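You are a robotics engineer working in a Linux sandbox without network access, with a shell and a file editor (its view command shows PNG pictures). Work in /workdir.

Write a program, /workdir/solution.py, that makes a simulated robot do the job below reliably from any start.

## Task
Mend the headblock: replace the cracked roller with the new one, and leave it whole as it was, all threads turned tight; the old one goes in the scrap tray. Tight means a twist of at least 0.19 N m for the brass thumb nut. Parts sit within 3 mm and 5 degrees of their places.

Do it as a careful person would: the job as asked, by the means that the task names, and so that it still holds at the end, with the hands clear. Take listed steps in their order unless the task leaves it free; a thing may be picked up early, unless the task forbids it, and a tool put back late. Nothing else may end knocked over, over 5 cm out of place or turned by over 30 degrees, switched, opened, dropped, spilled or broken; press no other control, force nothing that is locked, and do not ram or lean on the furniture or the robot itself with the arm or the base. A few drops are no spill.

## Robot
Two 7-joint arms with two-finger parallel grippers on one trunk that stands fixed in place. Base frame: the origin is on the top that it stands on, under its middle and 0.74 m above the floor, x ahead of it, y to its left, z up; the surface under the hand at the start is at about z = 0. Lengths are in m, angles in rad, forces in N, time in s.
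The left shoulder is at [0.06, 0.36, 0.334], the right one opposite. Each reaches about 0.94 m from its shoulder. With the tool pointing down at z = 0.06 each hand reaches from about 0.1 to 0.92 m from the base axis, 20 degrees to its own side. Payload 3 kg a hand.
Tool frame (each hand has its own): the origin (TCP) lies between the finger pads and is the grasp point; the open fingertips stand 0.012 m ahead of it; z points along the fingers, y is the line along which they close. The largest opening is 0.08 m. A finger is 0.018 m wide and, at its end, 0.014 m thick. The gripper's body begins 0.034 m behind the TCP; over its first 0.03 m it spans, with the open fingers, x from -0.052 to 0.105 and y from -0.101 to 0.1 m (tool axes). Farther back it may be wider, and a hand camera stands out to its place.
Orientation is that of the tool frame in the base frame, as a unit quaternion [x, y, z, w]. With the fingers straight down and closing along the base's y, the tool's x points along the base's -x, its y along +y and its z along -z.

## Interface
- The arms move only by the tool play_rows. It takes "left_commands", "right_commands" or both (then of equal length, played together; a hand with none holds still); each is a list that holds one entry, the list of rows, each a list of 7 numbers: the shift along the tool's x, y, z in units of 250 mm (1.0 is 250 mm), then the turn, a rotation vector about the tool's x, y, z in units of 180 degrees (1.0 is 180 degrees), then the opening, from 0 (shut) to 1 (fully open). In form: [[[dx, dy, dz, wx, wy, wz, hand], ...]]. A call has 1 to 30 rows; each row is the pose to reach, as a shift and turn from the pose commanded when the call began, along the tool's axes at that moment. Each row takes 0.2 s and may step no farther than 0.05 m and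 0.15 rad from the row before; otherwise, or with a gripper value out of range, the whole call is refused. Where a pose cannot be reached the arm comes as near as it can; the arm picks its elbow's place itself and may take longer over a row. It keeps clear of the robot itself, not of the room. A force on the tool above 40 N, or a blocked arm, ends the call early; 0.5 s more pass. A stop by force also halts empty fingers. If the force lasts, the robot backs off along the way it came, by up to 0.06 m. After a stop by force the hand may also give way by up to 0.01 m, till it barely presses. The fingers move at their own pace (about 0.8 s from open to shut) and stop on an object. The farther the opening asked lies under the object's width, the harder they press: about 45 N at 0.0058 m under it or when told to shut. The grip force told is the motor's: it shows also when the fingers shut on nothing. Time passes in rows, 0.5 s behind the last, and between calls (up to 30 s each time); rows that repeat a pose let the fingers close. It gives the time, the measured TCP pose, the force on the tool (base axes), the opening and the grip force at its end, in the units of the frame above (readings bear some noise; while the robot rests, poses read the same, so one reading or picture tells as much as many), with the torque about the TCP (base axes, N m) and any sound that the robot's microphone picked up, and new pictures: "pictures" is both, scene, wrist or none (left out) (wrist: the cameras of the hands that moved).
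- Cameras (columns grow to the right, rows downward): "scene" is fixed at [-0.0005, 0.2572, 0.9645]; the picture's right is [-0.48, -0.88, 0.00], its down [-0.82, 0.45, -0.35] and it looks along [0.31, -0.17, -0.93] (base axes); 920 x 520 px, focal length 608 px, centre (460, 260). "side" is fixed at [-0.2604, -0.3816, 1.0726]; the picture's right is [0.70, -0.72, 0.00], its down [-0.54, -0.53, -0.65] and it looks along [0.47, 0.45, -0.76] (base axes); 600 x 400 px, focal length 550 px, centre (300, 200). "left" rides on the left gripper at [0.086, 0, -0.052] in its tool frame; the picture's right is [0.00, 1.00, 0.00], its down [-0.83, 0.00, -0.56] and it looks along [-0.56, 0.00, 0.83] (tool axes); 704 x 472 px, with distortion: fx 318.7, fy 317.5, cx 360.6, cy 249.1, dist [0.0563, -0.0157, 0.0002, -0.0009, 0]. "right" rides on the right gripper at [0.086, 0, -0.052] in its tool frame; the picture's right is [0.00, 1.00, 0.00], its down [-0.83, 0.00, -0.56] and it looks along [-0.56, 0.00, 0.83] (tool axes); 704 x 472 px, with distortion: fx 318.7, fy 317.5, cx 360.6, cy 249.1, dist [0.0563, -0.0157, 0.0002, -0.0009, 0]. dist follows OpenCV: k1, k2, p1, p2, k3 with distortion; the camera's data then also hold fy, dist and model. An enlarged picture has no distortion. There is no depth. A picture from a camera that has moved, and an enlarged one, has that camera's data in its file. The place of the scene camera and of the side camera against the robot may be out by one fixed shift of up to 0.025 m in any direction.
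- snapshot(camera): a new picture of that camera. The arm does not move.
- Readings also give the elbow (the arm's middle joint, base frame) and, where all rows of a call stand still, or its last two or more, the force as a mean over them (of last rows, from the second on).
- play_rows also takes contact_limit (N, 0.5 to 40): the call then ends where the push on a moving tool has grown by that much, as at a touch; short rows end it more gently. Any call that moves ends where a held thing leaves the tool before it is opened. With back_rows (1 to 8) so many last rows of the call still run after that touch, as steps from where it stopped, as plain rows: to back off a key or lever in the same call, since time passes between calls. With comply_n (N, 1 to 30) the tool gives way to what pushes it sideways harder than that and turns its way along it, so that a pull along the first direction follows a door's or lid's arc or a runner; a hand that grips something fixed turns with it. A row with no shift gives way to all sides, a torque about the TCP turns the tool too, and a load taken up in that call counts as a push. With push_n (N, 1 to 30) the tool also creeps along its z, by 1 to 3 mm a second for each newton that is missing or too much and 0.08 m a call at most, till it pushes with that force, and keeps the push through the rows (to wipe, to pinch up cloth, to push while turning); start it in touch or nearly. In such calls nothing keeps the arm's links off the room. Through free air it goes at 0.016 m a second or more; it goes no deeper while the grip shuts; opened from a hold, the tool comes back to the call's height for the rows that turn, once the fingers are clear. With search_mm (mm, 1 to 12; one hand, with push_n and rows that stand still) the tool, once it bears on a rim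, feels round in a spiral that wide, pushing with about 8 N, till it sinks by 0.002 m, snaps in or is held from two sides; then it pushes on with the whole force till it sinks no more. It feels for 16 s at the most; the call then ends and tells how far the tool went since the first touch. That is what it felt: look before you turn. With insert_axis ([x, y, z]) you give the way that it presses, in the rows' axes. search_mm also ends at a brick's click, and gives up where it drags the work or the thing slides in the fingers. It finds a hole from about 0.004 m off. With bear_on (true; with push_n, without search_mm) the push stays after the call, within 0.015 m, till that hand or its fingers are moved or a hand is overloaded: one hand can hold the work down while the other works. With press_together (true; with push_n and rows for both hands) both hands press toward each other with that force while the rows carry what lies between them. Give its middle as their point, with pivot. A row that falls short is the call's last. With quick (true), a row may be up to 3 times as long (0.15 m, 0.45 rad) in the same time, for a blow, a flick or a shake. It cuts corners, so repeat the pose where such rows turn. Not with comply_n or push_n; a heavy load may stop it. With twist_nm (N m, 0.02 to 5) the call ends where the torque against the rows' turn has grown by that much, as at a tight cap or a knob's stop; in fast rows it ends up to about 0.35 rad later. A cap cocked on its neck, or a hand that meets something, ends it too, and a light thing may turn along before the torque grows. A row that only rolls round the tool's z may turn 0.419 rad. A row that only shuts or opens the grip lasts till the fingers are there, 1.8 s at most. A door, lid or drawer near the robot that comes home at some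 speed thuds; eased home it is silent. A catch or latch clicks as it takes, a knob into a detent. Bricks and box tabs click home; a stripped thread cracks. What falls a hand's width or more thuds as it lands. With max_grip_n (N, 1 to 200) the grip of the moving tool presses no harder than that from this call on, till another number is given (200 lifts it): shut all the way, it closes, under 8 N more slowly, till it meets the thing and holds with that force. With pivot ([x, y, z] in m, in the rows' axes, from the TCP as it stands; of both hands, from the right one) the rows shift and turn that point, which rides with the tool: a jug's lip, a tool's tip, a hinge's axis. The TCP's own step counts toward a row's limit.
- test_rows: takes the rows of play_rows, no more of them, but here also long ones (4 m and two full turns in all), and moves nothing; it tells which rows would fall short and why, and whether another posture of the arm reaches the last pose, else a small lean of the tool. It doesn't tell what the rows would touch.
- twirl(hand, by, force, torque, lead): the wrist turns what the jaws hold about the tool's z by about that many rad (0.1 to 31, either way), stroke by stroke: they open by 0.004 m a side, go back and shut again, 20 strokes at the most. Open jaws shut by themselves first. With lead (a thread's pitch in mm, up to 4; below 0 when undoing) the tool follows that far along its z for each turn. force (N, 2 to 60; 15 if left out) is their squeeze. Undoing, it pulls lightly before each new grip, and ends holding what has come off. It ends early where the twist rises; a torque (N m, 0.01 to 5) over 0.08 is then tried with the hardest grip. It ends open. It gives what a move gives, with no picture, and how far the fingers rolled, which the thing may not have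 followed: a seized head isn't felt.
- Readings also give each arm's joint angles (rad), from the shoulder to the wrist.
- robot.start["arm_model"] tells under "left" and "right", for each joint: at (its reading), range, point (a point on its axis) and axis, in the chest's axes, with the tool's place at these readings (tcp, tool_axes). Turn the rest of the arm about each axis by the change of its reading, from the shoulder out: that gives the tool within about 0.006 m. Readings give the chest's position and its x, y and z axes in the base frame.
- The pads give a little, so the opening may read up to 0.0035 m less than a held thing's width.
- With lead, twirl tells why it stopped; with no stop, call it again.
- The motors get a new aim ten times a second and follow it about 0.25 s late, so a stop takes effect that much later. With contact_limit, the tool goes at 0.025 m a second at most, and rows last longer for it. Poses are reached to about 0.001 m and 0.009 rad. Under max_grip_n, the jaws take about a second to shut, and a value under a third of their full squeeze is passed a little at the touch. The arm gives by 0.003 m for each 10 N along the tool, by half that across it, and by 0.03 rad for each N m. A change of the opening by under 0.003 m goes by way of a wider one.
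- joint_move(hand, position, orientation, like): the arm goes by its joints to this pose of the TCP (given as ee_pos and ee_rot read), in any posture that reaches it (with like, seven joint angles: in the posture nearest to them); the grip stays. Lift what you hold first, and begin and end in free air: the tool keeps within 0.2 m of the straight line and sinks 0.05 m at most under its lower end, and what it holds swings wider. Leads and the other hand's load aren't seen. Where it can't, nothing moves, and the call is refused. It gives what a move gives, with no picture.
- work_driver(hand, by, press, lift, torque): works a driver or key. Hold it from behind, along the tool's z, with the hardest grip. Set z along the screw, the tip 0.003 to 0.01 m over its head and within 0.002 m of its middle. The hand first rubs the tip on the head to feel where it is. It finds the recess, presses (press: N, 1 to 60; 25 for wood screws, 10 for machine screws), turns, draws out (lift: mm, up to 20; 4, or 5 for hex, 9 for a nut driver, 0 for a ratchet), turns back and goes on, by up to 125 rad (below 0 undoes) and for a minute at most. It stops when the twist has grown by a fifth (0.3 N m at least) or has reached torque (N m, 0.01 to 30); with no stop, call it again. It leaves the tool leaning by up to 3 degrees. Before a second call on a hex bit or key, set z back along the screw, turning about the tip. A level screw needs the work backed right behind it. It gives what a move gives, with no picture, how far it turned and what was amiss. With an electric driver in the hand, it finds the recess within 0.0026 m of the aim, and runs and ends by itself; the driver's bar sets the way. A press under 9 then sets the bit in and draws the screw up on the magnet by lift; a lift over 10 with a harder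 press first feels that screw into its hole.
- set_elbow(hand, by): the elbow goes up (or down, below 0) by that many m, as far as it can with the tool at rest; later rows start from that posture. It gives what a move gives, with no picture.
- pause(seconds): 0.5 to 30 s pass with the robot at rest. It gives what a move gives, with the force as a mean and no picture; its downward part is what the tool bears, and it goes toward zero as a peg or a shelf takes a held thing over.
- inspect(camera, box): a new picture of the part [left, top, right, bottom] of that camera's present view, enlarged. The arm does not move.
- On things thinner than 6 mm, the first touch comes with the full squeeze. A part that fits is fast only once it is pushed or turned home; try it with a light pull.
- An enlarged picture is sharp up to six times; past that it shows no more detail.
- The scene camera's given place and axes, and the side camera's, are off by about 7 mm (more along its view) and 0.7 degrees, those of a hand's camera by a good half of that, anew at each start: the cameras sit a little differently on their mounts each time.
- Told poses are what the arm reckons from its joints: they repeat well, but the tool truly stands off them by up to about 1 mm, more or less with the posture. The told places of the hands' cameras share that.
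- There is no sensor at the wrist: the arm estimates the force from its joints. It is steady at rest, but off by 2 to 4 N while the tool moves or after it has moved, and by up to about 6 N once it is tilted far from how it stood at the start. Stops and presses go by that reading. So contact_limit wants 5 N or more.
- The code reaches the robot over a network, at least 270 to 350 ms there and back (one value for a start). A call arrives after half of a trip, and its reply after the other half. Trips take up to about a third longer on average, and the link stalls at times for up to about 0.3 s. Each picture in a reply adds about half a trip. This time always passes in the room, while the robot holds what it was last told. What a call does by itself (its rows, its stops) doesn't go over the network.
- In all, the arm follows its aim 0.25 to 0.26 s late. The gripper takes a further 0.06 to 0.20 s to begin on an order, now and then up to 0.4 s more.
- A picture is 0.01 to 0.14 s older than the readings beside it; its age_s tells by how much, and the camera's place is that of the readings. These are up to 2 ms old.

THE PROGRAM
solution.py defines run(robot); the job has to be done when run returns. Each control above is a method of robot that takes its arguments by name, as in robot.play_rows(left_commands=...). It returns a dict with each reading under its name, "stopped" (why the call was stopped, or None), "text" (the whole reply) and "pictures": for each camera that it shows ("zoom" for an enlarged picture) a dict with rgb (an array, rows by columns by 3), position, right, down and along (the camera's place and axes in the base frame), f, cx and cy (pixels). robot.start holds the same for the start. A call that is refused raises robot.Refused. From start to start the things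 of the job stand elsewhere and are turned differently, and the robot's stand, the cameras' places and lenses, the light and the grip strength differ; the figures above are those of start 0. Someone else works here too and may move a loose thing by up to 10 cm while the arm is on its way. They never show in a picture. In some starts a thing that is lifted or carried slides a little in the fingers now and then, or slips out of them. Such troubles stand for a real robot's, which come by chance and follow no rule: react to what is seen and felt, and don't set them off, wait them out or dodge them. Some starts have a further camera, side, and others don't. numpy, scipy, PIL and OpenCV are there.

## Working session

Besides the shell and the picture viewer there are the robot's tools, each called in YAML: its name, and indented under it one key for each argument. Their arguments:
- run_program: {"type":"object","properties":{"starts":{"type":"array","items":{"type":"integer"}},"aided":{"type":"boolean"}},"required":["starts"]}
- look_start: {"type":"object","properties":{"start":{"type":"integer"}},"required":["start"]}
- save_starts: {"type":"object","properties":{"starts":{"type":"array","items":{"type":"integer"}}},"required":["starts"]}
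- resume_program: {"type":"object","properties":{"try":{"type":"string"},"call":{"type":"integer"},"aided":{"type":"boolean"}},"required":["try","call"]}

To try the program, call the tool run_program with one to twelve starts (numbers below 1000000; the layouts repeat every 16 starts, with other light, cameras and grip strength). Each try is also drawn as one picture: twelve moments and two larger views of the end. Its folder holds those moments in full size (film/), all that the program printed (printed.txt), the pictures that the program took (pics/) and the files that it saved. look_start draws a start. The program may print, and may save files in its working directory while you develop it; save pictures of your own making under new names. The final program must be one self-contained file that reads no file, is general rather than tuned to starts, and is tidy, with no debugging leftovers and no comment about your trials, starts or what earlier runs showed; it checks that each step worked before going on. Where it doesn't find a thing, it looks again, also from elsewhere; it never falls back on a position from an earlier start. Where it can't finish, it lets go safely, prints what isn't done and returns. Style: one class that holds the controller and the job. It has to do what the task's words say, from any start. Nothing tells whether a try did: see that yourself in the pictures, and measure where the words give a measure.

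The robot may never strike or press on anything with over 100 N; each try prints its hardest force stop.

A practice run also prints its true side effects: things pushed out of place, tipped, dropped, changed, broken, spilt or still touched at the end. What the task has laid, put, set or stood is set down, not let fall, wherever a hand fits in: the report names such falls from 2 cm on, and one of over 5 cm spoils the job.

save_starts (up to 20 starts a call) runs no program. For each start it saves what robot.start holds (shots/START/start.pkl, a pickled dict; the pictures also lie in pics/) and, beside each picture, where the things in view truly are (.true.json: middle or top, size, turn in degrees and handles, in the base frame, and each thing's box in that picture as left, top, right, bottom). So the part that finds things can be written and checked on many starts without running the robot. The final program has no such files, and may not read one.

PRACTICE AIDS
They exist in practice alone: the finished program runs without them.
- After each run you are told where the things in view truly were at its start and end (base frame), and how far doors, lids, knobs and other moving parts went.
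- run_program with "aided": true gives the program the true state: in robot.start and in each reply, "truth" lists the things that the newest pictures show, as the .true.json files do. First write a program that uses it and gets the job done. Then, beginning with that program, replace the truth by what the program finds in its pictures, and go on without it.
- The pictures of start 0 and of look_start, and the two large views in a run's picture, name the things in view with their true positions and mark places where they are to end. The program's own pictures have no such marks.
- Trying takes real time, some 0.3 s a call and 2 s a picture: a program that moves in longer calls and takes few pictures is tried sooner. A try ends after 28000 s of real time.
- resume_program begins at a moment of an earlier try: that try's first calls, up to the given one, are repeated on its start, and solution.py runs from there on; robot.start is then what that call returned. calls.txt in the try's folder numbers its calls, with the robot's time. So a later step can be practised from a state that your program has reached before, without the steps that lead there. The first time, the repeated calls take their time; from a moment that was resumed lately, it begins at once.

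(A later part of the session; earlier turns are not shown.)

View /workdir/runs/063_start289/film.png

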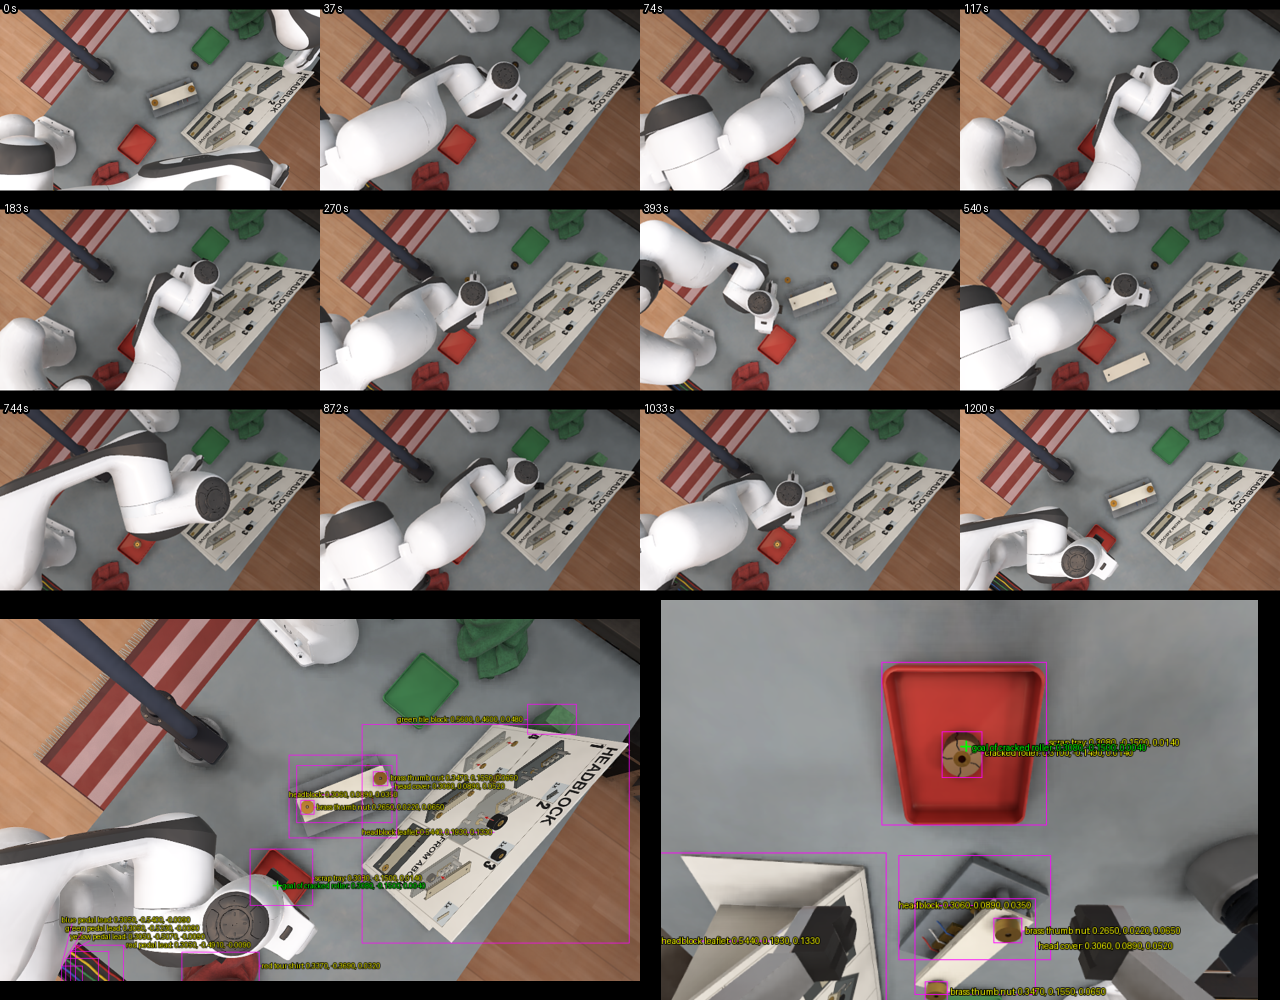

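```bash
cd /workdir && grep -n "^class \|^def \|^    def " solution.py | wc -l; grep -n "^class " solution.py; sed -n 1,330p dev/d_job.py
```

```text
173
714:class Trouble(Exception):
718:class NoWay(Trouble):
727:class HeadblockMender:
    # ------------------------------------------------------------ what stands where

    def seat_of(self, part):
        bearing = bearing_of(self.block)
        if part is self.cover:
            bearing = self.cover_bearing + wrapped(bearing - self.cover_bearing, np.pi)
        return placed(carried(self.block, part.seat + part.proud * UP), spun(bearing))

    def pose_of(self, part):
        return self.seat_of(part) if part.seated else part.pose

    def tray_at(self, point):
        trays = ((SCRAP_TRAY, self.scrap_tray), (SPARES_TRAY, self.spares_tray))
        return next((pose for shape, pose in trays if pose and over(point, shape, pose)), None)

    def floor_at(self, point):
        return TRAY_FLOOR if self.tray_at(point) else 0.0

    def stands_well(self, part):
        """Whether a loose part stands upright on the table or in a tray."""
        bottom = part.pose.at[2] - part.shape.half[2]
        return tilt_of(part.pose) < 0.12 and abs(bottom - self.floor_at(part.pose.at)) < 0.0035

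    def things(self):
        """The shapes and poses of the things that are known to stand on the table."""
        things = [(BLOCK, self.block), (LEAFLET, self.leaflet), (SCRAP_TRAY, self.scrap_tray), (SPARES_TRAY, self.spares_tray)]
        things += [(part.shape, self.pose_of(part)) for part in self.parts if self.block and part is not self.held]
        return [(shape, pose) for shape, pose in things if pose]

    def known_tops(self, *without):
        skipped = [self.pose_of(part).at for part in without if self.pose_of(part)]
        return np.vstack([self.bumps] + [carried(pose, shape.tops) for shape, pose in self.things()
                                         if not any(np.array_equal(pose.at, at) for at in skipped)])

    def tops(self, *without):
        """Points on the tops of all that the hand has to miss: the known things, and what was not seen to be empty."""
        levels = np.cumprod(~self.empty, axis=2).sum(2)
        others = (ROOM[:, :, 0] + 0.015 * levels[..., None] * UP)[levels > 0]
        for shape, pose in self.things():
            others = others[~over(others, shape, pose, 0.02)]
        return np.vstack([others, self.known_tops(*without)])

    # ------------------------------------------------------------ looking

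    def look(self):
        """A view from the working hand. It also brings up to date how a held part sits in the fingers."""
        view = view_of(self.call('snapshot', camera=self.hand)['pictures'][self.hand], self.mounts[self.hand])
        self.take_camera_pose(view.told)
        self.shot = getattr(self, 'shot', 0) + 1; self.note('look', self.shot, self.measured().at, (self.offsets[self.hand][:2] * 1e3).round(1))  # dev
        self.record()  # dev
        tool = self.measured()
        for side in (-1, 1):
            hide(view, carried(tool, finger_corners(self.reading('gripper_width'), side)))
        self.check_hold()
        if self.held:
            found = in_fingers(view, self.held.shape, tool, self.grip)
            self.note('grip', self.held.name, 'q %.2f' % found.quality, np.kron(np.eye(2), tool.axes.T) @ gap_between(joined(tool, self.grip), found) * [1e3, 1e3, 1e3, 57, 57, 57], 'w', self.reading('gripper_width'), self.true(self.held, found))  # dev
            if found.quality > 0.45 and self.hand in self.calibrated:
                self.grip = within(tool, found)
            hide(view, carried(joined(tool, self.grip), corners_of(self.held.shape)))
        self.empty |= seen_empty(view, self.leaflet)
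        return view

    def look_down_on(self, point, height, yaw=None, ahead=0.0):
        """A view of the point from about that height, with the camera looking toward yaw if one is given."""
        yaws = np.radians(np.arange(0, 360, 30)) if yaw is None else yaw + np.radians([0, -15, 15, -30, 30])
        wanted = yaw_of(self.aim.axes) if yaw is None else yaw
        choices = [(turn, lift, back) for turn in yaws for lift in (0, 0.04, 0.09) for back in (0, 0.04, 0.08)]
        poses = [[placed(at_height(point, height + lift) + (ahead - back) * heading(turn), pointing_down(turn))]
                 for turn, lift, back in choices]
        costs = [0.005 * abs(wrapped(turn - wanted)) + 0.1 * (lift + back) for turn, lift, back in choices]
        tops = self.tops()
        self.go(self.plans(poses, costs, tops, FULL_OPENING), tops)
        return self.look()

    def look_around(self, point):
        """Views of the point from two or more sides."""
        views, first = [], yaw_of(self.aim.axes)
        self.openings[self.hand] = FULL_OPENING
        for turn in np.radians([0, 80, -80, 180]):
            if len(views) < 3:
                with suppress(NoWay):
                    views.append(self.look_down_on(point, 0.16, first + turn))
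        return views

    def believable(self, found, shape, least):
        """The good sightings, leaving out what is only printed on the leaflet."""
        self.note('sight', [name for name, value in globals().items() if value is shape], *['| %s c%.2f q%.2f t%.0f' % (pose.at, pose.colour, pose.quality, np.degrees(tilt_of(pose))) for pose in found])  # dev
        return [pose for pose in found if pose.merit > least
                and (shape is LEAFLET or not self.leaflet or not over(pose.at, LEAFLET, self.leaflet))]

    def sight(self, views, shape, middle, reach, yaws, least):
        return self.believable(sightings(views, shape, middle, reach, yaws), shape, least)

    def survey(self, stations=STATIONS):
        """Looks over the whole table from high up."""
        self.openings[self.hand] = FULL_OPENING
        self.rise(0.2 if self.leaflet else 0.38)
        tops, self.views = self.tops(), []
        for point, yaw, lean in stations:
            pose = placed(np.multiply(point, (1, self.arm.side, 1)), pointing_down(*np.radians([self.arm.side * yaw, lean])))
            plans = self.plans([[pose]], [0], tops, FULL_OPENING)
            if plans and self.travel(plans[0], tops):
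                self.views.append(self.look())
        if not self.views:
            raise Trouble('the camera gets no view of the table')
        self.map_table()
        self.empty = np.any([seen_empty(view, self.leaflet) for view in self.views], axis=0)

    def map_table(self):
        half_turn = np.radians(np.arange(0, 180, 8))
        for name, shape, yaws, colour in (('leaflet', LEAFLET, np.radians(np.arange(-160, -19, 4)), 0.7),
                                          ('scrap_tray', SCRAP_TRAY, half_turn, 0.65), ('spares_tray', SPARES_TRAY, half_turn, 0.65)):
            found = [pose for pose in self.sight(self.views, shape, TABLE, TABLE_REACH, yaws, 0.15) if pose.colour > colour]
            if found:
                slid = [joined(found[0], placed((along, 0, 0), np.eye(3))) for along in np.linspace(-0.03, 0.03, 7)]
                poses = [refined(self.views, shape, pose, 0.008, turn=0.03) for pose in slid if shape is LEAFLET]
                setattr(self, name, max(found[:1] + poses, key=lambda pose: pose.quality))

    def block_shape(self):
        if not self.cover.seated:
            return BLOCK
        return closed_block([nut.seat + nut.proud * UP if nut.seated else None for nut in self.nuts])

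    def find_block(self, views, reach=0.14):
        """Looks for the headblock around its last place, and either way round if it is open; tells whether it showed."""
        shape, ways = self.block_shape(), [0.0] if self.cover.seated else [0.0, np.pi]
        views = self.apart_from_others(None, views)
        found = max((refined(views, shape, placed(self.block.at, spun(way) @ self.block.axes), 0.003, turn=0.02) for way in ways),
                    key=lambda pose: pose.support)
        if found.quality < 0.8:
            yaws = np.add.outer(ways, bearing_of(self.block) + np.radians(np.arange(-48, 49, 4))).ravel()
            for pose in self.sight(views, shape, self.block.at, reach, yaws, 0.12):
                if pose.colour > 0.55 and pose.support > 1.1 * found.support:
                    found = pose
        self.note('block', 'q %.2f s %.0f' % (found.quality, found.support), found.at, (found.at - self.block.at) * 1e3, 'turn %.2f' % np.degrees(wrapped(bearing_of(found) - bearing_of(self.block))), self.true(SimpleNamespace(name='headblock'), found))  # dev
        if found.quality < 0.35:
            return False
        if found.axes[:, 0] @ self.block.axes[:, 0] < 0:
            self.nuts.reverse()
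            self.nuts[0].seat, self.nuts[1].seat = self.nuts[1].seat, self.nuts[0].seat
        self.block = placed(at_height(found.at, 0), found.axes)
        return True

    def apart_from_others(self, part, views):
        """The views without the other round parts, which could be taken for the part (None: for the headblock)."""
        others = [other for other in self.parts if other.shape.rounds and other is not part and other is not self.held]
        others = [other for other in others if (part and (other.shape is NUT or not self.cover.seated) if other.seated
                                                else other.pose and not other.lost)]
        return [without(view, [carried(self.pose_of(other), corners_of(other.shape)) for other in others]) for view in views]

    def place_at(self, part, pose):
        """Notes where a part lies; of its two like ends, each stays the one that it was."""
        turn = wrapped(bearing_of(pose) - bearing_of(part.pose)) if part.pose else 0.0
        part.pose = placed(pose.at, pose.axes @ spun(np.pi * (abs(turn) > np.pi / 2)))

    def find_upright(self, part, views, middle, reach):
        """Looks for a part that stands on the table or in a tray; tells whether it showed."""
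        shape = part.shape
        views, middle = self.apart_from_others(part, views), at_height(middle, shape.half[2] + TRAY_FLOOR / 2)
        found = self.believable(sightings(views, shape, middle, reach, shape.yaws, TRAY_FLOOR / 2), shape, 0.3)
        if not found:
            return False
        best = min((pose for pose in found if pose.merit > 0.7 * found[0].merit), key=lambda pose: apart(pose.at, middle))
        best = placed(at_height(best.at, self.floor_at(best.at) + shape.half[2]), best.axes)
        self.place_at(part, refined(views, shape, best, 0.003, turn=0.02 * (shape is COVER)))
        return True

    def find_fallen(self, part, views, middle, reach):
        """Looks for a part that may lie anyhow; tells whether it showed."""
        views, last = self.apart_from_others(part, views), part.pose.at if part.pose else middle
        found = self.believable(tumbled(views, part.shape, middle, reach, self.known_tops(part)), part.shape, 0.4)
        if found:
            best = max(found, key=lambda pose: pose.merit - 0.4 * apart(pose.at, last))
            self.place_at(part, right_side_up(views, part.shape, best))
        return bool(found)

    def measure(self, part, views, span):
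        """The part's pose, fitted afresh near its last one."""
        level = part.seated or self.stands_well(part)
        rise = 0.006 if part.seated and part.shape is NUT else 0.001 if level else 0.002
        return refined(views, part.shape, self.pose_of(part), span, rise, 0.015 * (part is self.cover), 0 if level else 0.03)

    def find(self, part, views):
        """Looks for a part around its last place; tells whether it showed."""
        if part.seated:
            return self.find_block(views)
        if self.stands_well(part) and self.find_upright(part, views, part.pose.at, 0.14):
            return True
        return self.measure(part, views, 0.003).quality > 0.45 or self.find_fallen(part, views, part.pose.at, 0.04)

    def search(self, part, tried=()):
        """Looks for a part all over the table, from more places if need be, but not at the poses already tried."""
        for stations in (STATIONS, MORE_STATIONS):
            self.survey(stations)
            if self.find_block(self.views, 0.25) and part.seated:
                return
            hulls = [carried(pose, 1.5 * corners_of(part.shape)) for pose in tried]
            hulls += [carried(self.leaflet, LEAFLET.tops)] if self.leaflet else []
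            views = [without(view, hulls) for view in self.views]
            if not part.seated and any(find(part, views, TABLE, TABLE_REACH) for find in (self.find_upright, self.find_fallen)):
                return
        raise Trouble(f'the {part.name} is not to be seen')

    def calibrate_camera(self):
        """Finds how the camera sits on the hand by looking at the headblock from all sides."""
        shape, views, guesses = self.block_shape(), [], []
        self.mounts[self.hand][:] = 0
        front = wrapped(bearing_of(self.block) + np.pi / 2, np.pi)
        for turn, height, ahead in CALIBRATION_STATIONS:
            with suppress(NoWay):
                view = self.look_down_on(self.block.at, height, front + self.arm.side * np.radians(turn), ahead)
                view, = self.apart_from_others(None, [view])
                yaws = bearing_of(self.block) + np.radians(np.arange(-32, 33, 4))
                found = [pose for rise in (0, -0.012, 0.012)
                         for pose in sightings([view], shape, self.block.at + rise * UP, 0.13, yaws, 0.006)]
                for pose in sorted(self.believable(found, shape, 0.3), key=lambda pose: -pose.support)[:1]:
                    self.block = placed(at_height(pose.at, 0), pose.axes)
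                    views.append(view)
                    guesses.append(pose)
        if len(views) < 4:
            raise NoWay('the camera gets too few views of the headblock')
        block = calibrate(views, shape, guesses)
        qualities = [fit([view], shape, block, np.zeros(6), rounds=1).quality for view in views]
        self.note('MOUNT', np.degrees(self.mounts[self.hand][:3]), self.mounts[self.hand][3:] * 1e3, np.array(qualities), np.array([guess.quality for guess in guesses]), block.at)  # dev
        if any(quality < 0.75 * guess.quality for quality, guess in zip(qualities, guesses)):
            self.mounts[self.hand][:] = 0
            raise Trouble('the views of the headblock disagree')
        self.block = block
        self.calibrated.add(self.hand)

    def prepare(self):
        """Parks the left arm and finds the headblock and the things around it."""
        self.hand = 'left'
        self.park()
        self.hand = 'right'
        for stations in (STATIONS, MORE_STATIONS):
            self.survey(stations)
            found = self.sight(self.views, self.block_shape(), TABLE, TABLE_REACH, np.radians(np.arange(0, 180, 6)), 0.1)
            self.block = next((pose for pose in found if pose.colour > 0.6), self.block)
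            if self.block and self.leaflet:
                break
        if not self.block:
            raise Trouble('the headblock is not to be seen')
        self.calibrate_camera()
        self.cover_bearing = bearing_of(self.block)
        self.map_table()
        if not self.find_upright(self.new_roller, self.views, TABLE, TABLE_REACH):
            self.search(self.new_roller)

    # ------------------------------------------------------------ taking and putting down

    def lower(self, goal, beyond=0.0, step=0.005):
        """Goes down to the goal, or a little beyond, till it touches; tells how far above the goal it ended."""
        near = placed(at_height(goal.at, min(goal.at[2] + 0.004, self.aim.at[2] - 0.0005)), goal.axes)
        self.play(glide(self.aim, near, step) + glide(near, raised(goal, -beyond), 0.0015), touching=True, contact_limit=6)
        gap = self.measured().at[2] - goal.at[2]
        self.note('lower', 'gap %.1f' % (gap * 1e3), 'off', ((self.measured().at - goal.at)[:2] * 1e3).round(1), self.reading('wrist_force'))  # dev
        return gap

    def grasp_pose(self, part, pose, yaw, lean=0.0):
        """Where the tool holds the part well, with the fingertips and the camera short of what the part lies on."""
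        above = part.shape.half[2] if abs(pose.axes[2, 2]) > 0.88 else 0.004
        least = FINGERTIP + 0.002 + 0.005 * abs(lean) - min(depth_of(part.shape, pose.axes), pose.at[2] + 0.0005)
        tool = placed(pose.at + max(above + 0.0005, least) * UP, pointing_down(yaw, lean))
        return backed(tool, max(0.003 - carried(tool, CAMERA_CORNER)[2], 0) / np.cos(lean))

    def yaws_for(self, part, pose, on_seat):
        """The yaws of the hand at which its fingers fit around the part; the top of a tipped one is to face the camera."""
        if part is self.cover:
            return bearing_of(pose) + np.array([0, np.pi])
        if part.shape is not NUT and on_seat:
            return bearing_of(self.block) + np.radians([55, 62, 70, 235, 242, 250])
        tilt, away = tilt_of(pose), np.arctan2(-pose.axes[1, 2], -pose.axes[0, 2])
        if 0.2 < tilt < np.pi - 0.2:
            either_way = not 0.4 < tilt < np.pi - 0.4 or part.shape is not NUT and tilt > 1.3
            return away + np.radians([0, -8, 8] + [180, 172, 188] * int(either_way))
        return bearing_of(not on_seat and self.tray_at(pose.at) or self.block) + np.radians(np.arange(0, 360, 22.5))

    def approach(self, poses, part, height, strokes=0):
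        """Travels to that height over one of the poses. With strokes (1: undoing, -1: doing up) the hand
        is given the widest swing that there is room for. Returns the pose and that swing."""
        tops = self.tops(*([] if part is self.held else [part]))
        opening = 2 * part.shape.half[1] + 0.012
        opening = opening if self.held else min(opening, self.openings[self.hand])
        if strokes:
            tops = tops[~over(tops, BLOCK, self.block)]
        if part.seated or part is self.held:
            tops = tops[apart(tops, self.seat_of(part).at) > 0.008]
        ranked = []
        for eighths in (6, 5, 4, 3, 2, 1) if strokes else (0,):
            turns = strokes * np.arange(1, 2 * eighths + 1) * np.pi / 8
            sequences = [[raised(pose, height), raised(pose, 0.03), pose] + [placed(pose.at, spun(turn) @ pose.axes) for turn in turns]
                         for pose in poses]
            costs = [0.001 * abs(wrapped(yaw_of(pose.axes) - yaw_of(self.aim.axes))) + 0.08 * abs(lean_of(pose.axes))
                     + 0.002 * (6 - eighths) for pose in poses]
            plans = self.plans(sequences, costs, tops, opening)
            for plan in plans:
                plan.swing = eighths * np.pi / 4
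            ranked = sorted(ranked + plans[:2 if strokes else 6], key=lambda plan: -plan.score)
            if eighths < 2 or len(ranked) > 3 and min(ranked[0].margin, ranked[0].room) > 0.012:
                with suppress(NoWay):
                    plan = self.go(ranked, self.tops())
                    return plan.poses[2], plan.swing
                ranked = []
        raise NoWay(f'the arm finds no way to the {part.name}')

    def draw_out(self, part):
        """Presses the shut fingers on a part that they can't get around, and draws it to where there is more room."""
        def room(way):
            to_slide = sum(min(things.query((outline + share * way)[:, :2])[0].min(), 0.012) for share in (0.3, 0.6, 1))
            return 2 * to_slide + max(hand_margin(placed(grasp.at + way, grasp.axes), 2 * part.shape.half[1], tops) for grasp in grasps)

        pose, tops, depth = part.pose, self.tops(part), depth_of(part.shape, part.pose.axes)
        grasps = [self.grasp_pose(part, pose, yaw) for yaw in self.yaws_for(part, pose, False)]
        things, outline = cKDTree(tops[tops[:, 2] > pose.at[2] - depth + 0.004, :2]), carried(pose, part.shape.tops)
        way = max((0.036 * heading(angle) for angle in np.radians(np.arange(0, 360, 15))), key=room)
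        self.bumps, self.openings[self.hand] = self.bumps[:0], 0.0
        presses = [placed(pose.at + (depth + FINGERTIP) * UP, pointing_down(yaw, lean)) for lean in LEANS
                   for yaw in bearing_of(pose) + np.radians(np.arange(0, 360, 30))]
        roomy = [press for press in presses if hand_margin(placed(press.at + way, press.axes), 0, tops) > 0]
        press, _ = self.approach(roomy or presses, part, 0.03)
        self.lower(press, 2 * depth, 0.003)
        self.play([self.aim] * 6 + glide(self.aim, placed(self.aim.at + way, self.aim.axes), 0.003), touching=True, push_n=4)
        self.aims[self.hand] = self.measured()
        self.shift(self.aim.at + 0.04 * UP, step=0.01)
        part.pose = placed(pose.at + way / 2, pose.axes)

    def approach_to_grasp(self, part, strokes):
        """Travels high over the part with the jaws as wide as there is room for.
```

```bash
cd /workdir && sed -n 330,620p dev/d_job.py
```

```text
        """Travels high over the part with the jaws as wide as there is room for.
        Returns the pose to grasp it in, the hand's swing there and whether the fingers fit around it."""
        pose, tops = self.pose_of(part), self.known_tops(part)
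        grasps = [self.grasp_pose(part, pose, yaw, lean) for lean in (LEANS[:1] if part.seated else LEANS)
                  for yaw in self.yaws_for(part, pose, part.seated)]
        grasps = [grasp for grasp in grasps if apart(grasp.at, pose.at) < 0.004]
        if part.seated:
            self.openings[self.hand] = 2 * part.shape.half[1] + (0.011 if part is self.old_roller else 0.016)
            return *self.approach(grasps, part, 0.12, strokes), True
        for slack in (0.016, 0.009):
            opening = self.openings[self.hand] = 2 * part.shape.half[1] + slack
            if fitting := [grasp for grasp in grasps if hand_margin(grasp, opening - 0.003, tops) > -0.001]:
                with suppress(NoWay):
                    return *self.approach(fitting, part, 0.12), True
        return *self.approach(grasps, part, 0.12), False

    def close_in(self, part, strokes):
        """Brings the open hand just over the part, wherever it is now.
        Returns the part's pose, the pose to grasp it in and the hand's swing there."""
        for _ in range(5):
            planned = self.pose_of(part)
            try:
                grasp, swing, roomy = self.approach_to_grasp(part, strokes)
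            except NoWay:
                if not self.shunned or part.seated or self.tray_at(planned.at):
                    raise
                if self.find(part, [self.look_down_on(planned.at, 0.16)]):
                    self.draw_out(part)
                else:
                    self.search(part)
                continue
            views = [self.look()]
            if not self.find(part, views):
                self.search(part)
                continue
            pose, lean = self.pose_of(part), lean_of(grasp.axes)
            turn = wrapped(bearing_of(pose) - bearing_of(planned)) * (part.seated or part is self.cover)
            if apart(pose.at, planned.at) > 0.012 or abs(turn) > 0.15:
                if self.ease(self.hand, [(pose.at, ROOM_TO_LEAN)]) < 0:
                    raise Trouble(f'the {part.name} now lies out of easy reach')
                continue
            if not roomy and not self.tray_at(pose.at):
                self.draw_out(part)
                continue
            yaw = yaw_of(grasp.axes) + turn
            hover = raised(self.grasp_pose(part, pose, yaw, lean), 0.04)
            self.shift(hover.at, hover.axes)
            views.append(self.look())
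            found = self.measure(part, views, 0.002)
            self.note('fetch', part.name, 'q %.2f' % found.quality, found.at, (found.at - pose.at) * 1e3, self.true(part, found))  # dev
            if not part.seated and self.stands_well(part) and is_upturned(right_side_up(views, part.shape, found)):
                break
            if fit(views[1:], part.shape, found, np.zeros(6), rounds=1).quality > 0.35 and found.quality > 0.45:
                yaw += wrapped(bearing_of(found) - yaw, np.pi) * (part is self.cover)
                return found, self.grasp_pose(part, found, yaw, lean), swing
        part.pose, part.seated, part.lost = self.pose_of(part), False, True
        raise Trouble(f'the {part.name} does not lie as it seemed to')

    def fetch(self, part, strokes=0):
        """Finds the part and shuts the fingers on it. Returns the swing that the hand has there."""
        found, grasp, swing = self.close_in(part, strokes)
        self.shift(grasp.at + 0.033 * UP, grasp.axes)
        if self.lower(grasp) > 0.0018 and self.lower(grasp) > 0.0018:
            tips = [(0, side * (self.reading('gripper_width') / 2 + 0.007), FINGERTIP) for side in (-1, 1)]
            self.bumps = np.vstack([self.bumps, carried(self.measured(), tips)])
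            raise Trouble(f'the fingers meet something beside the {part.name}')
        self.shut_jaws(HARD_GRIP if strokes > 0 else FIRM_GRIP)
        if not self.holds(part):
            raise Trouble(f'the fingers missed the {part.name}')
        yaw = yaw_of(grasp.axes)
        tipped = np.arctan2(found.axes[:, 2] @ heading(yaw), found.axes[2, 2])
        other_end = part is self.cover and abs(wrapped(bearing_of(found) - yaw)) > np.pi / 2
        part.pose = placed(found.at, spun(yaw) @ turned([0, tipped, 0]) @ spun(np.pi * other_end))
        self.held, self.grip = part, within(placed(self.measured().at, grasp.axes), part.pose)
        self.bumps = self.bumps[:0]
        self.grip.at[1] = 0.0
        return swing

    def lift(self):
        """Takes the held part up, slowly and feeling, as it may be on a pin."""
        part, start = self.held, self.aim.at
        was_seated, part.seated = part.seated, False
        if not any(self.shift(start + 0.028 * UP, step=0.005, touching=True, contact_limit=9) for _ in range(2)):
            self.lower(placed(start, self.aim.axes))
            self.release()
            part.seated = was_seated
            raise Trouble(f'the {part.name} sticks')

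    def tool_for(self, pose):
        """The pose of the tool that brings the held part to the given one."""
        axes = pose.axes @ self.grip.axes.T
        return placed(pose.at - axes @ self.grip.at, axes)

    def tipped_since(self, grip):
        """Whether the held part has tipped so far in the fingers that the hand's way has to be planned anew."""
        return np.linalg.norm(turn_between(grip.axes, self.grip.axes)) > 0.15

    def resting(self, point, yaw, lean):
        """The pose of the tool at which the held part touches down on the point, as upright as the hand can lean it."""
        shape, top = self.held.shape, self.grip.axes[:, 2]
        righting = wrapped(np.arctan2(top[0], -top[2]) - 0.35, np.pi) + 0.35
        axes = pointing_down(yaw, np.clip(righting + lean, -0.3, 0.75)) @ self.grip.axes
        tool = self.tool_for(placed(point + depth_of(shape, axes) * UP, axes))
        tips = carried(tool, [(x, 0, FINGERTIP) for x in (-0.009, 0.009)])
        return raised(tool, max(point[2] + 0.0005 - tips[:, 2].min(), 0))

    def release(self, by=0.012):
        part, self.held = self.held, None
        pose = joined(self.measured(), self.grip)
        part.pose, part.lost = placed(pose.at, spun(bearing_of(pose))), tilt_of(pose) > 0.5
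        self.open_jaws(2 * part.shape.half[1] + by)

    def free_places(self, shape):
        """Bare places near the headblock with room for the hand: (point, yaw, cost). The best one is kept for the cover."""
        feet = [disc(0.1, 0.1, *arm.points[0, :2]) for arm in self.arms.values()] + [disc(0.07, 0.1)]
        tops = np.vstack([self.tops()] + feet)
        if self.cover.seated and shape is not COVER:
            for point, yaw, _ in sorted(self.free_places(COVER), key=lambda place: place[2])[:1]:
                tops = np.vstack([tops, carried(placed(point, spun(yaw)), slab(0.094, 0.045, 0.01))])
        things, tall_things = cKDTree(tops[:, :2]), cKDTree(tops[tops[:, 2] > 0.035, :2])
        points = ROOM[10:54:2, 16:96:2, 0].reshape(-1, 3)
        shoulders = [apart(points, self.arms[hand].points[0]) for hand in (self.hand, OTHER[self.hand])]
        awkward = 0.03 * apart(points, self.block.at) + (0.2, 0.06) @ np.maximum(ROOM_TO_GRASP - np.array(shoulders), 0)
        spine = [(share * (shape.half[0] - shape.half[1]), 0, 0) for share in np.linspace(-1, 1, 7)]
        spine += [(0, side * 0.02, 0) for side in (-1, 1)]
        body = [(0, -0.06, 0), (0, 0, 0), (0, 0.06, 0), (-0.06, 0, 0)]
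        places = []
        for yaw in np.radians(np.arange(0, 360, 30)):
            room, hand_room = (tree.query((points[:, None] + offsets @ spun(yaw).T)[..., :2])[0].min(1) - radius
                               for tree, offsets, radius in ((things, spine, shape.half[1]), (tall_things, body, 0.055)))
            costs = awkward + 0.5 * np.maximum(0.03 - room, 0) + 0.5 * np.maximum(0.02 - hand_room, 0)
            costs[room < 0.008] = np.inf
            for _ in range(8):
                best = costs.argmin()
                if np.isfinite(costs[best]):
                    places.append((points[best], yaw, costs[best]))
                costs[apart(points, points[best]) < 0.05] = np.inf
        return places

    def put_down(self, places, costs, shade):
        """Sets the held part down at the best of the places (point, yaw, lean), if the ground there shows that shade.
        Tells whether it did; a place that is not free is noted as taken."""
        shape, tops = self.held.shape, self.tops()
        rests = [self.resting(*place) for place in places]
        costs = [cost + 0.001 * abs(wrapped(place[1] - yaw_of(self.aim.axes))) for place, cost in zip(places, costs)]
        plans = self.plans([[raised(rest, 0.04), raised(rest, 0.004)] for rest in rests], costs, tops, 2 * shape.half[1] + 0.012)
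        place, grip = places[self.go(plans, tops).index], self.grip
        spot = placed(place[0], spun(place[1]))
        ground = carried(spot, slab(shape.half[0] + 0.004, shape.half[1] + 0.004, 0))
        for _ in range(3 if shows(self.look(), ground, shade) else 0):
            if self.tipped_since(grip):
                break
            rest = self.resting(*place)
            self.shift(rest.at + 0.016 * UP, rest.axes)
            if self.lower(rest, 0.004, 0.003) < 0.003:
                self.release()
                self.shift(self.aim.at + 0.05 * UP)
                return True
            self.look()
        self.shift(at_height(self.aim.at, self.resting(*place).at[2] + 0.04))
        self.empty[over(ROOM[:, :, 0], shape, spot, 0.01), :2] = False
        return False

    def set_aside(self):
        part = self.held
        for _ in range(4):
            places = self.free_places(part.shape)
            if places and self.put_down([(point, yaw, 0.0) for point, yaw, _ in places], [cost for _, _, cost in places], 'table'):
                return
        raise Trouble(f'there is no room for the {part.name}')

    def turn_over(self):
        """Passes the held part to the other hand, which takes it from the opposite side."""
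        part, holder, posture = self.held, self.hand, np.array([0.9, -0.25, -0.5, 2.42, 1.7, 1.2, -0.7])
        self.go_high()
        self.look()
        sideways = pointing_down(-self.arm.side * np.pi / 2, np.pi / 2) @ spun(-self.arm.side * np.pi / 4)
        if self.swing(placed([0.47, 0.0, 0.47], sideways), posture):
            pose, (beside, turn) = joined(self.measured(), self.grip), (0.03, 0.0) if part is self.cover else (0.0, np.pi / 2)
            take = min((joined(pose, placed((beside, 0, part.shape.half[2]), pointing_down(turn + way))) for way in (0, np.pi)),
                       key=lambda tool: tool.axes[0, 0])
            self.hand, self.held = OTHER[holder], None
            with suppress(Trouble):
                self.open_jaws(2 * part.shape.half[1] + 0.018)
                if self.swing(backed(take, 0.12), posture) and self.shift(backed(take, 0.03).at, take.axes) \
                        and self.shift(take.at, take.axes, 0.005, touching=True, contact_limit=8):
                    self.shut_jaws(FIRM_GRIP)
                    if self.holds(part):
                        holder, self.grip = self.hand, within(self.measured(), pose)
            self.note('handover', holder, self.reading('gripper_width'), self.reading('wrist_force'))  # dev
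            self.hand = OTHER[holder]
            with suppress(Trouble):
                self.open_jaws(2 * part.shape.half[1] + 0.018)
                self.shift(backed(self.aim, 0.12).at, step=0.02)
                self.change_hands()
            self.hand, self.held = holder, part
        self.look()

    def recover(self, part):
        """Finds a part that was lost. Unless it has come to rest in its place, it is stood upright on the table."""
        tried = []
        for _ in range(6):
            self.take_calibrated_hand()
            if not self.find_fallen(part, self.look_around(part.pose.at), part.pose.at, 0.15):
                self.search(part, tried)
                tried.append(part.pose)
                continue
            off = part.pose.at - carried(self.block, part.seat)
            self.note('fallen', part.name, part.pose.at, 'tilt %.0f' % np.degrees(tilt_of(part.pose)), self.true(part, part.pose))  # dev
            if np.hypot(*off[:2]) < 0.004 and off[2] < 0.0028 + THREAD * (part.shape is NUT) and tilt_of(part.pose) < 0.1:
                part.seated, part.proud = True, np.clip(off[2], 0, THREAD) * (part.shape is NUT)
            if part.seated or self.stands_well(part) or part is self.old_roller and self.in_scrap_tray():
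                part.lost = False
                return
            self.choose_hand((part.pose.at, ROOM_TO_GRASP))
            self.fetch(part)
            self.lift()
            if is_upturned(part.pose):
                self.turn_over()
            self.set_aside()
            part.lost = True
        raise Trouble(f'the {part.name} does not stand upright')

    # ------------------------------------------------------------ threads

    def roll(self, turn, rise, **limits):
        """Turns the hand slowly about its own axis, anticlockwise from above; tells whether it got all the way."""
        count = int(np.ceil(abs(turn) / (0.16 if self.squeeze == LIGHT_GRIP else 0.11)))
        poses = [joined(self.aim, placed([0, 0, -share * rise], spun(-share * turn))) for share in np.arange(1, count + 1) / count]
        whole = self.play(poses, touching=True, **limits)
        if 'force' in (self.state['stopped'] or ''):
            raise Trouble('the arm met something')
        return whole

    def regrip(self, turn, axis):
        """Lets go of the nut, turns the hand by that much about the stud's axis and takes the nut again."""
        nut, count = self.held, int(np.ceil(abs(turn) / 0.3))
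        start = self.grasp_pose(nut, placed(at_height(axis, NUT_SEAT + nut.proud), np.eye(3)), yaw_of(self.aim.axes))
        poses = [placed(start.at, spun(share * turn) @ start.axes) for share in np.arange(count + 1) / count]
        self.play([self.aim] + poses + [poses[-1]] * 2, [0.037] * (count + 3) + [0.0], touching=True)
        self.note('regrip', self.reading('gripper_width'), self.measured().at, self.reading('wrist_force'), self.reading('wrist_torque')[2])  # dev
        if not self.holds(nut):
            raise Trouble('the fingers lost the nut')

    def proud_of(self, nut):
        """How far the nut in the fingers stands above its seat: as reckoned, unless it is plainly seen otherwise."""
        seen = joined(self.measured(), self.grip).at[2] - NUT_SEAT
        self.note('proud', seen * 1e3, nut.proud * 1e3)  # dev
        return nut.proud if abs(seen - nut.proud) < 0.0025 else seen

    def comes_away(self, nut):
        """Raises the nut a little, if it looks undone, and tells whether the cover stays behind."""
        start, cover = self.aim, self.measure(self.cover, [self.look()], 0.002)
        if self.proud_of(nut) < THREAD:
            return False
        self.shut_jaws(FIRM_GRIP)
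        risen = self.shift(start.at + 0.005 * UP, step=0.003, touching=True, contact_limit=9)
        stayed = fit([self.look()], COVER, cover, [0.0005] * 3 + [0] * 3)
        self.note('away', risen, 'q %.2f -> %.2f' % (cover.quality, stayed.quality), (stayed.at - cover.at) * 1e3, self.reading('wrist_force'))  # dev
        if risen and stayed.quality > 0.6 * cover.quality and stayed.at[2] < cover.at[2] + 0.0015:
            return True
        self.shift(start.at, step=0.003, touching=True)
        return False

    def unscrew(self, nut):
        """Undoes the nut, stroke by stroke, and ends holding it just over its thread. While a nut
        runs free it is held lightly, so that the arm isn't tied stiffly to the headblock."""
        swing = self.fetch(nut, strokes=1)
        axis, undone = self.aim.at, self.proud_of(nut)
        for _ in range(int(3 * THREAD / PITCH * 2 * np.pi / swing)):
            tight = undone < 0.0002
            turn = min(swing, np.pi / 2) if tight else swing
            rise = PITCH * turn / (2 * np.pi)
            self.shut_jaws(HARD_GRIP if tight else LIGHT_GRIP)
            if not self.roll(turn, np.clip(THREAD - undone, 0, rise)):
                raise Trouble('the nut does not turn')
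            undone += rise
            nut.proud = np.clip(undone, 0, THREAD)
            if undone > THREAD + 0.0009:
                if self.comes_away(nut):
                    return
                undone = nut.proud = np.clip(self.proud_of(nut), 0, THREAD - 0.0005)
            self.regrip(-turn, axis)
        raise Trouble('the nut does not come off')

    def screw_tight(self, nut):
        """Turns the nut down until it is tight: the twist stays high, or the nut's corners force the jaws apart."""
        swing = self.fetch(nut, strokes=-1)
        axis, height, left = self.aim.at, self.proud_of(nut), swing
        if height > THREAD + 0.003:
            nut.seated, nut.proud = False, THREAD
```

```bash
cd /workdir && sed -n 620,890p dev/d_job.py; cat dev/f_run.py
```

```text
            nut.seated, nut.proud = False, THREAD
            raise Trouble('the nut is not on its thread')
        idle, twists, narrowest = [self.reading('wrist_torque')[2]], None, self.reading('gripper_width')
        while height > -0.003:
            nut.proud = np.clip(height, 0, THREAD)
            if left < 0.04:
                self.regrip(swing, axis)
                idle.append(self.reading('wrist_torque')[2])
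                left = swing
            before, feeling = yaw_of(self.aim.axes), twists is not None
            self.shut_jaws(FIRM_GRIP if feeling or height < 0.001 else LIGHT_GRIP)
            turn = min(left, 0.06) if feeling else left
            drop = min(nut.proud, PITCH * turn / (2 * np.pi))
            whole = self.roll(-turn, -drop, **({} if feeling else {'twist_nm': 0.26}))
            if not whole:
                turn = np.clip((before - yaw_of(self.aim.axes) + 0.1) % (2 * np.pi) - 0.1, 0, turn)
            left, height = left - turn, height - PITCH * turn / (2 * np.pi)
            twist, width = self.reading('wrist_torque')[2] - np.median(idle), self.reading('gripper_width')
            self.note('turn', whole, 'h %.2f' % (height * 1e3), 'twist %.2f' % twist, 'base %.2f' % np.median(idle), feeling, width, self.reading('wrist_force'), [(t['centre'][2], t['yaw']) for t in self.state.get('truth', []) if 'nut' in t['name']])  # dev
            narrowest = min(narrowest, width)
            if feeling or not whole or twist > 0.26:
                twists = (twists or []) + [twist]
                if len(twists) > 2 and np.mean(twists[-3:]) > (0.2 if width > narrowest + 0.0007 else 0.33):
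                    nut.proud = 0.0
                    return
                if len(twists) > 5 and np.mean(twists[-6:]) < 0.08:
                    twists = None
        self.release()
        nut.seated, nut.lost = False, True
        raise Trouble('the nut does not get tight')

    # ------------------------------------------------------------ putting parts on their pins

    def look_beside_cover(self):
        """A view of the open headblock past the cover in the hand."""
        tool = self.tool_for(self.seat_of(self.cover))
        poses = [[placed(at_height(tool.at, height) + aside * tool.axes[:, 1], tool.axes)]
                 for aside in (-0.1, 0.1) for height in (0.12, 0.15)]
        tops = self.tops()
        self.go(self.plans(poses, [0, 0.003] * 2, tops, 0.05), tops)
        return self.look()

    def hover_over_seat(self, part):
        """Brings the held part over its seat. Returns the pose that it is to have there, measured afresh."""
        for _ in range(4):
            views = [self.look_beside_cover()] if part is self.cover else []
            if views and not self.find_block(views):
                break
            planned, seat, grip = self.block, self.seat_of(part), self.grip
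            yaws = [bearing_of(seat)] if part is self.cover else self.yaws_for(part, seat, True)
            tool, _ = self.approach([self.tool_for(placed(seat.at, spun(yaw))) for yaw in yaws], part, 0.05)
            yaw = bearing_of(joined(tool, self.grip))
            views.append(self.look())
            if not self.find_block(views, 0.003 if part is self.cover else 0.14):
                break
            turn = wrapped(bearing_of(self.block) - bearing_of(planned))
            if apart(self.block.at, planned.at) > 0.008 or abs(turn) > 0.1 or self.tipped_since(grip):
                continue
            seat = self.seat_of(part)
            if part.shape is not NUT:
                return seat if part is self.cover else placed(seat.at, spun(yaw + turn))
            stud = refined(views, STUD, placed(at_height(seat.at, 0), np.eye(3)), 0.0015)
            self.note('stud', 'q %.2f' % stud.quality, stud.at, (stud.at - seat.at)[:2] * 1e3)  # dev
            return placed(at_height(stud.at if stud.quality > 0.4 else seat.at, seat.at[2]), spun(yaw))
        raise Trouble(f'the seat of the {part.name} does not show')

    def mount_part(self, part):
        """Lowers the held part over its pin or pins, feeling round for them if it catches, and lets go of it there."""
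        def gap():
            pose = joined(self.measured(), self.grip)
            return pose.at[2] - seat.at[2] if tilt_of(pose) < 0.2 else np.inf

        pin = {NUT_SEAT: 0.0065, COVER_SEAT: 0.016, ROLLER_SEAT: 0.026}[part.seat[2]]
        for _ in range(3):
            seat = self.hover_over_seat(part)
            goal = self.tool_for(seat)
            self.shift(goal.at + (pin + 0.01) * UP, goal.axes)
            if self.lower(goal, 0.004, 0.003) > 0.002:
                self.look()
                if 0.002 < gap() < pin + 0.004:
                    self.play([self.aim] * 2, touching=True, push_n=6, search_mm=4)
                    self.aims[self.hand] = self.measured()
                    self.look()
                    self.note('felt', 'gap %.1f' % (gap() * 1e3), (self.measured().at - goal.at) * 1e3)  # dev
            if abs(gap()) < 0.0032:
                self.record()  # dev
                self.release(0.008)
                part.seated = True
                return
            self.shift(at_height(self.aim.at, goal.at[2] + pin + 0.015), step=0.008, touching=True)
        raise Trouble(f'the {part.name} does not go on')

    def check_seated(self, part):
        """Backs away from the part and makes sure by eye that it sits on its seat."""
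        views = []
        for rise in (0.04, 0.08):
            self.shift(self.aim.at + rise * UP)
            views.append(self.look())
        seat = self.seat_of(part)
        found = refined(views, part.shape, seat, 0.002, 0.003, 0.01 * (part is self.cover), 0.02)
        self.note('seated', part.name, 'q %.2f' % found.quality, (found.at - seat.at) * 1e3, 'tilt %.1f' % np.degrees(tilt_of(found)), self.true(part, found))  # dev
        if found.quality < 0.4 or abs(found.at[2] - seat.at[2]) > 0.0028:
            part.pose, part.seated, part.lost = seat, False, True
            raise Trouble(f'the {part.name} does not sit right')

    # ------------------------------------------------------------ the steps of the job

    def seat_place(self, part):
        return self.seat_of(part).at, ROOM_TO_TURN if part.shape is NUT else ROOM_TO_GRASP

    def choose_hand(self, *places):
        """Goes on with the arm that lies better for the places."""
        if self.ease(OTHER[self.hand], places) > self.ease(self.hand, places):
            self.change_hands()
        if self.hand not in self.calibrated:
            self.calibrate_camera()

    def take_calibrated_hand(self):
        if self.hand not in self.calibrated:
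            self.change_hands()

    def take_off(self, part):
        if not part.seated:
            return
        self.choose_hand(self.seat_place(part))
        if part.shape is NUT:
            self.unscrew(part)
        else:
            self.fetch(part)
        self.lift()
        self.set_aside()

    def find_open_block(self):
        if not self.find_block([self.look_down_on(self.block.at, 0.18)]):
            self.search(self.old_roller)

    def find_scrap_tray(self):
        """Finds the scrap tray; returns a view of it from above."""
        for stations in (None,) if self.held else (None, STATIONS, MORE_STATIONS):
            if stations:
                self.survey(stations)
            if self.scrap_tray:
                view = self.look_down_on(self.scrap_tray.at, 0.18)
                found = self.sight([view], SCRAP_TRAY, self.scrap_tray.at, 0.14, np.radians(np.arange(0, 180, 8)), 0.2)
                if found and found[0].colour > 0.5:
                    unmoved = refined([view], SCRAP_TRAY, self.scrap_tray, 0.003, turn=0.02)
                    self.scrap_tray = max(found[0], unmoved, key=lambda pose: pose.support)
                    return view
        raise Trouble('the scrap tray is not to be seen')

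    def in_scrap_tray(self):
        pose = self.old_roller.pose
        return self.scrap_tray and over(pose.at, SCRAP_TRAY, self.scrap_tray, -0.008) and pose.at[2] < 0.026

    def is_scrapped(self):
        """Looks into the scrap tray; tells whether the cracked roller lies in it."""
        roller, views = self.old_roller, [self.find_scrap_tray()]
        if roller.seated:
            return False
        found = self.find_upright(roller, views, self.scrap_tray.at, 0.06) or self.find_fallen(roller, views, self.scrap_tray.at, 0.06)
        return found and self.in_scrap_tray()

    def scrap_old_roller(self):
        if self.is_scrapped():
            return
        self.choose_hand((self.pose_of(self.old_roller).at, ROOM_TO_GRASP), (self.scrap_tray.at, ROOM_TO_LEAN))
        self.fetch(self.old_roller)
        self.lift()
        spots = np.array([(x, y, TRAY_FLOOR) for x, y in ((0, 0), (-0.02, 0), (0.02, 0), (0, -0.015), (0, 0.015))])
        for _ in range(3):
            places = [(spot, yaw, lean) for spot in carried(self.scrap_tray, spots)
                      for yaw in np.radians(np.arange(0, 360, 30)) for lean in (0, 0.2, 0.4)]
            costs = [0.1 * apart(spot, self.scrap_tray.at) + 0.02 * lean for spot, _, lean in places]
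            if self.put_down(places, costs, 'red'):
                break
            self.find_scrap_tray()
        if self.held or not self.is_scrapped():
            raise Trouble('the cracked roller is not in the scrap tray')

    def put_on(self, part):
        """Puts a part on its seat. One that only a leaning hand can reach is first moved to a freer place."""
        if part.seated:
            return
        for last_chance in (False, False, True):
            self.choose_hand((part.pose.at, ROOM_TO_GRASP), self.seat_place(part))
            self.fetch(part)
            self.lift()
            if last_chance or abs(lean_of(self.aim.axes)) < 0.1:
                break
            self.set_aside()
        self.mount_part(part)
        if part.shape is not NUT:
            self.check_seated(part)

    def do_up(self, nut):
        self.put_on(nut)
        self.choose_hand(self.seat_place(nut))
        self.screw_tight(nut)
        self.release()
        self.check_seated(nut)

    def let_go(self):
        """Sets down what the hand carries, away from where the trouble arose, and gets the hand clear."""
        with suppress(Exception):
            if self.held and not self.held.seated:
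                self.shift(self.aim.at + 0.03 * UP, step=0.005, contact_limit=9)
                self.empty[apart(ROOM[:, :, 0], self.aim.at) < 0.05, :2] = False
                self.set_aside()
        with suppress(Trouble):
            if part := self.held:
                if not part.seated:
                    self.lower(placed(at_height(self.aim.at, FINGERTIP), self.aim.axes))
                self.release()
                part.lost = not part.seated
        for _ in range(3):
            if self.reading('finger_force') > 5 and self.reading('gripper_width') > 0.003:
                with suppress(Trouble):
                    self.open_jaws(self.reading('gripper_width') + 0.01)
        with suppress(Trouble):
            self.rise(0.16)

    def attempt(self, name, step, *arguments):
        """Looks over the table, as things may have been moved, and does a step; after a trouble it starts afresh.
        Tells whether the step got done."""
        for troubles in range(8):
            try:
                self.note('STEP', name)  # dev
                if step != self.prepare:
                    self.take_calibrated_hand()
                    self.survey()
                    if troubles:
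                        self.find_block(self.views, 0.25)
                for part in self.parts:
                    if part.lost:
                        self.recover(part)
                step(*arguments)
                self.shunned = None
                return True
            except Exception as trouble:
                print(f'{name}: {trouble}.')
                self.note('TROUBLE', trouble)  # dev
                if not isinstance(trouble, Trouble): import traceback; traceback.print_exc(); self.note('CRASH', traceback.format_exc())  # dev
                self.shunned = self.hand if isinstance(trouble, NoWay) else None
                self.let_go()
        return False

    def mend(self):
        steps = [('find the headblock', self.prepare),
                 ('take off the first nut', self.take_off, self.nuts[0]),
                 ('take off the second nut', self.take_off, self.nuts[1]),
                 ('take off the cover', self.take_off, self.cover),
                 ('look into the headblock', self.find_open_block),
                 ('put the cracked roller in the scrap tray', self.scrap_old_roller),
                 ('put the new roller on', self.put_on, self.new_roller),
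                 ('put the cover on', self.put_on, self.cover),
                 ('do up the first nut', self.do_up, self.nuts[0]),
                 ('do up the second nut', self.do_up, self.nuts[1]),
                 ('see that the cracked roller is still in the tray', self.scrap_old_roller)]
        while steps and self.attempt(*steps[0]):
            steps.pop(0)
        self.let_go()
        print('Not done: ' + '; '.join(step[0] for step in steps) if steps else 'The headblock is mended.')


def run(robot):
    HeadblockMender(robot).mend()
```

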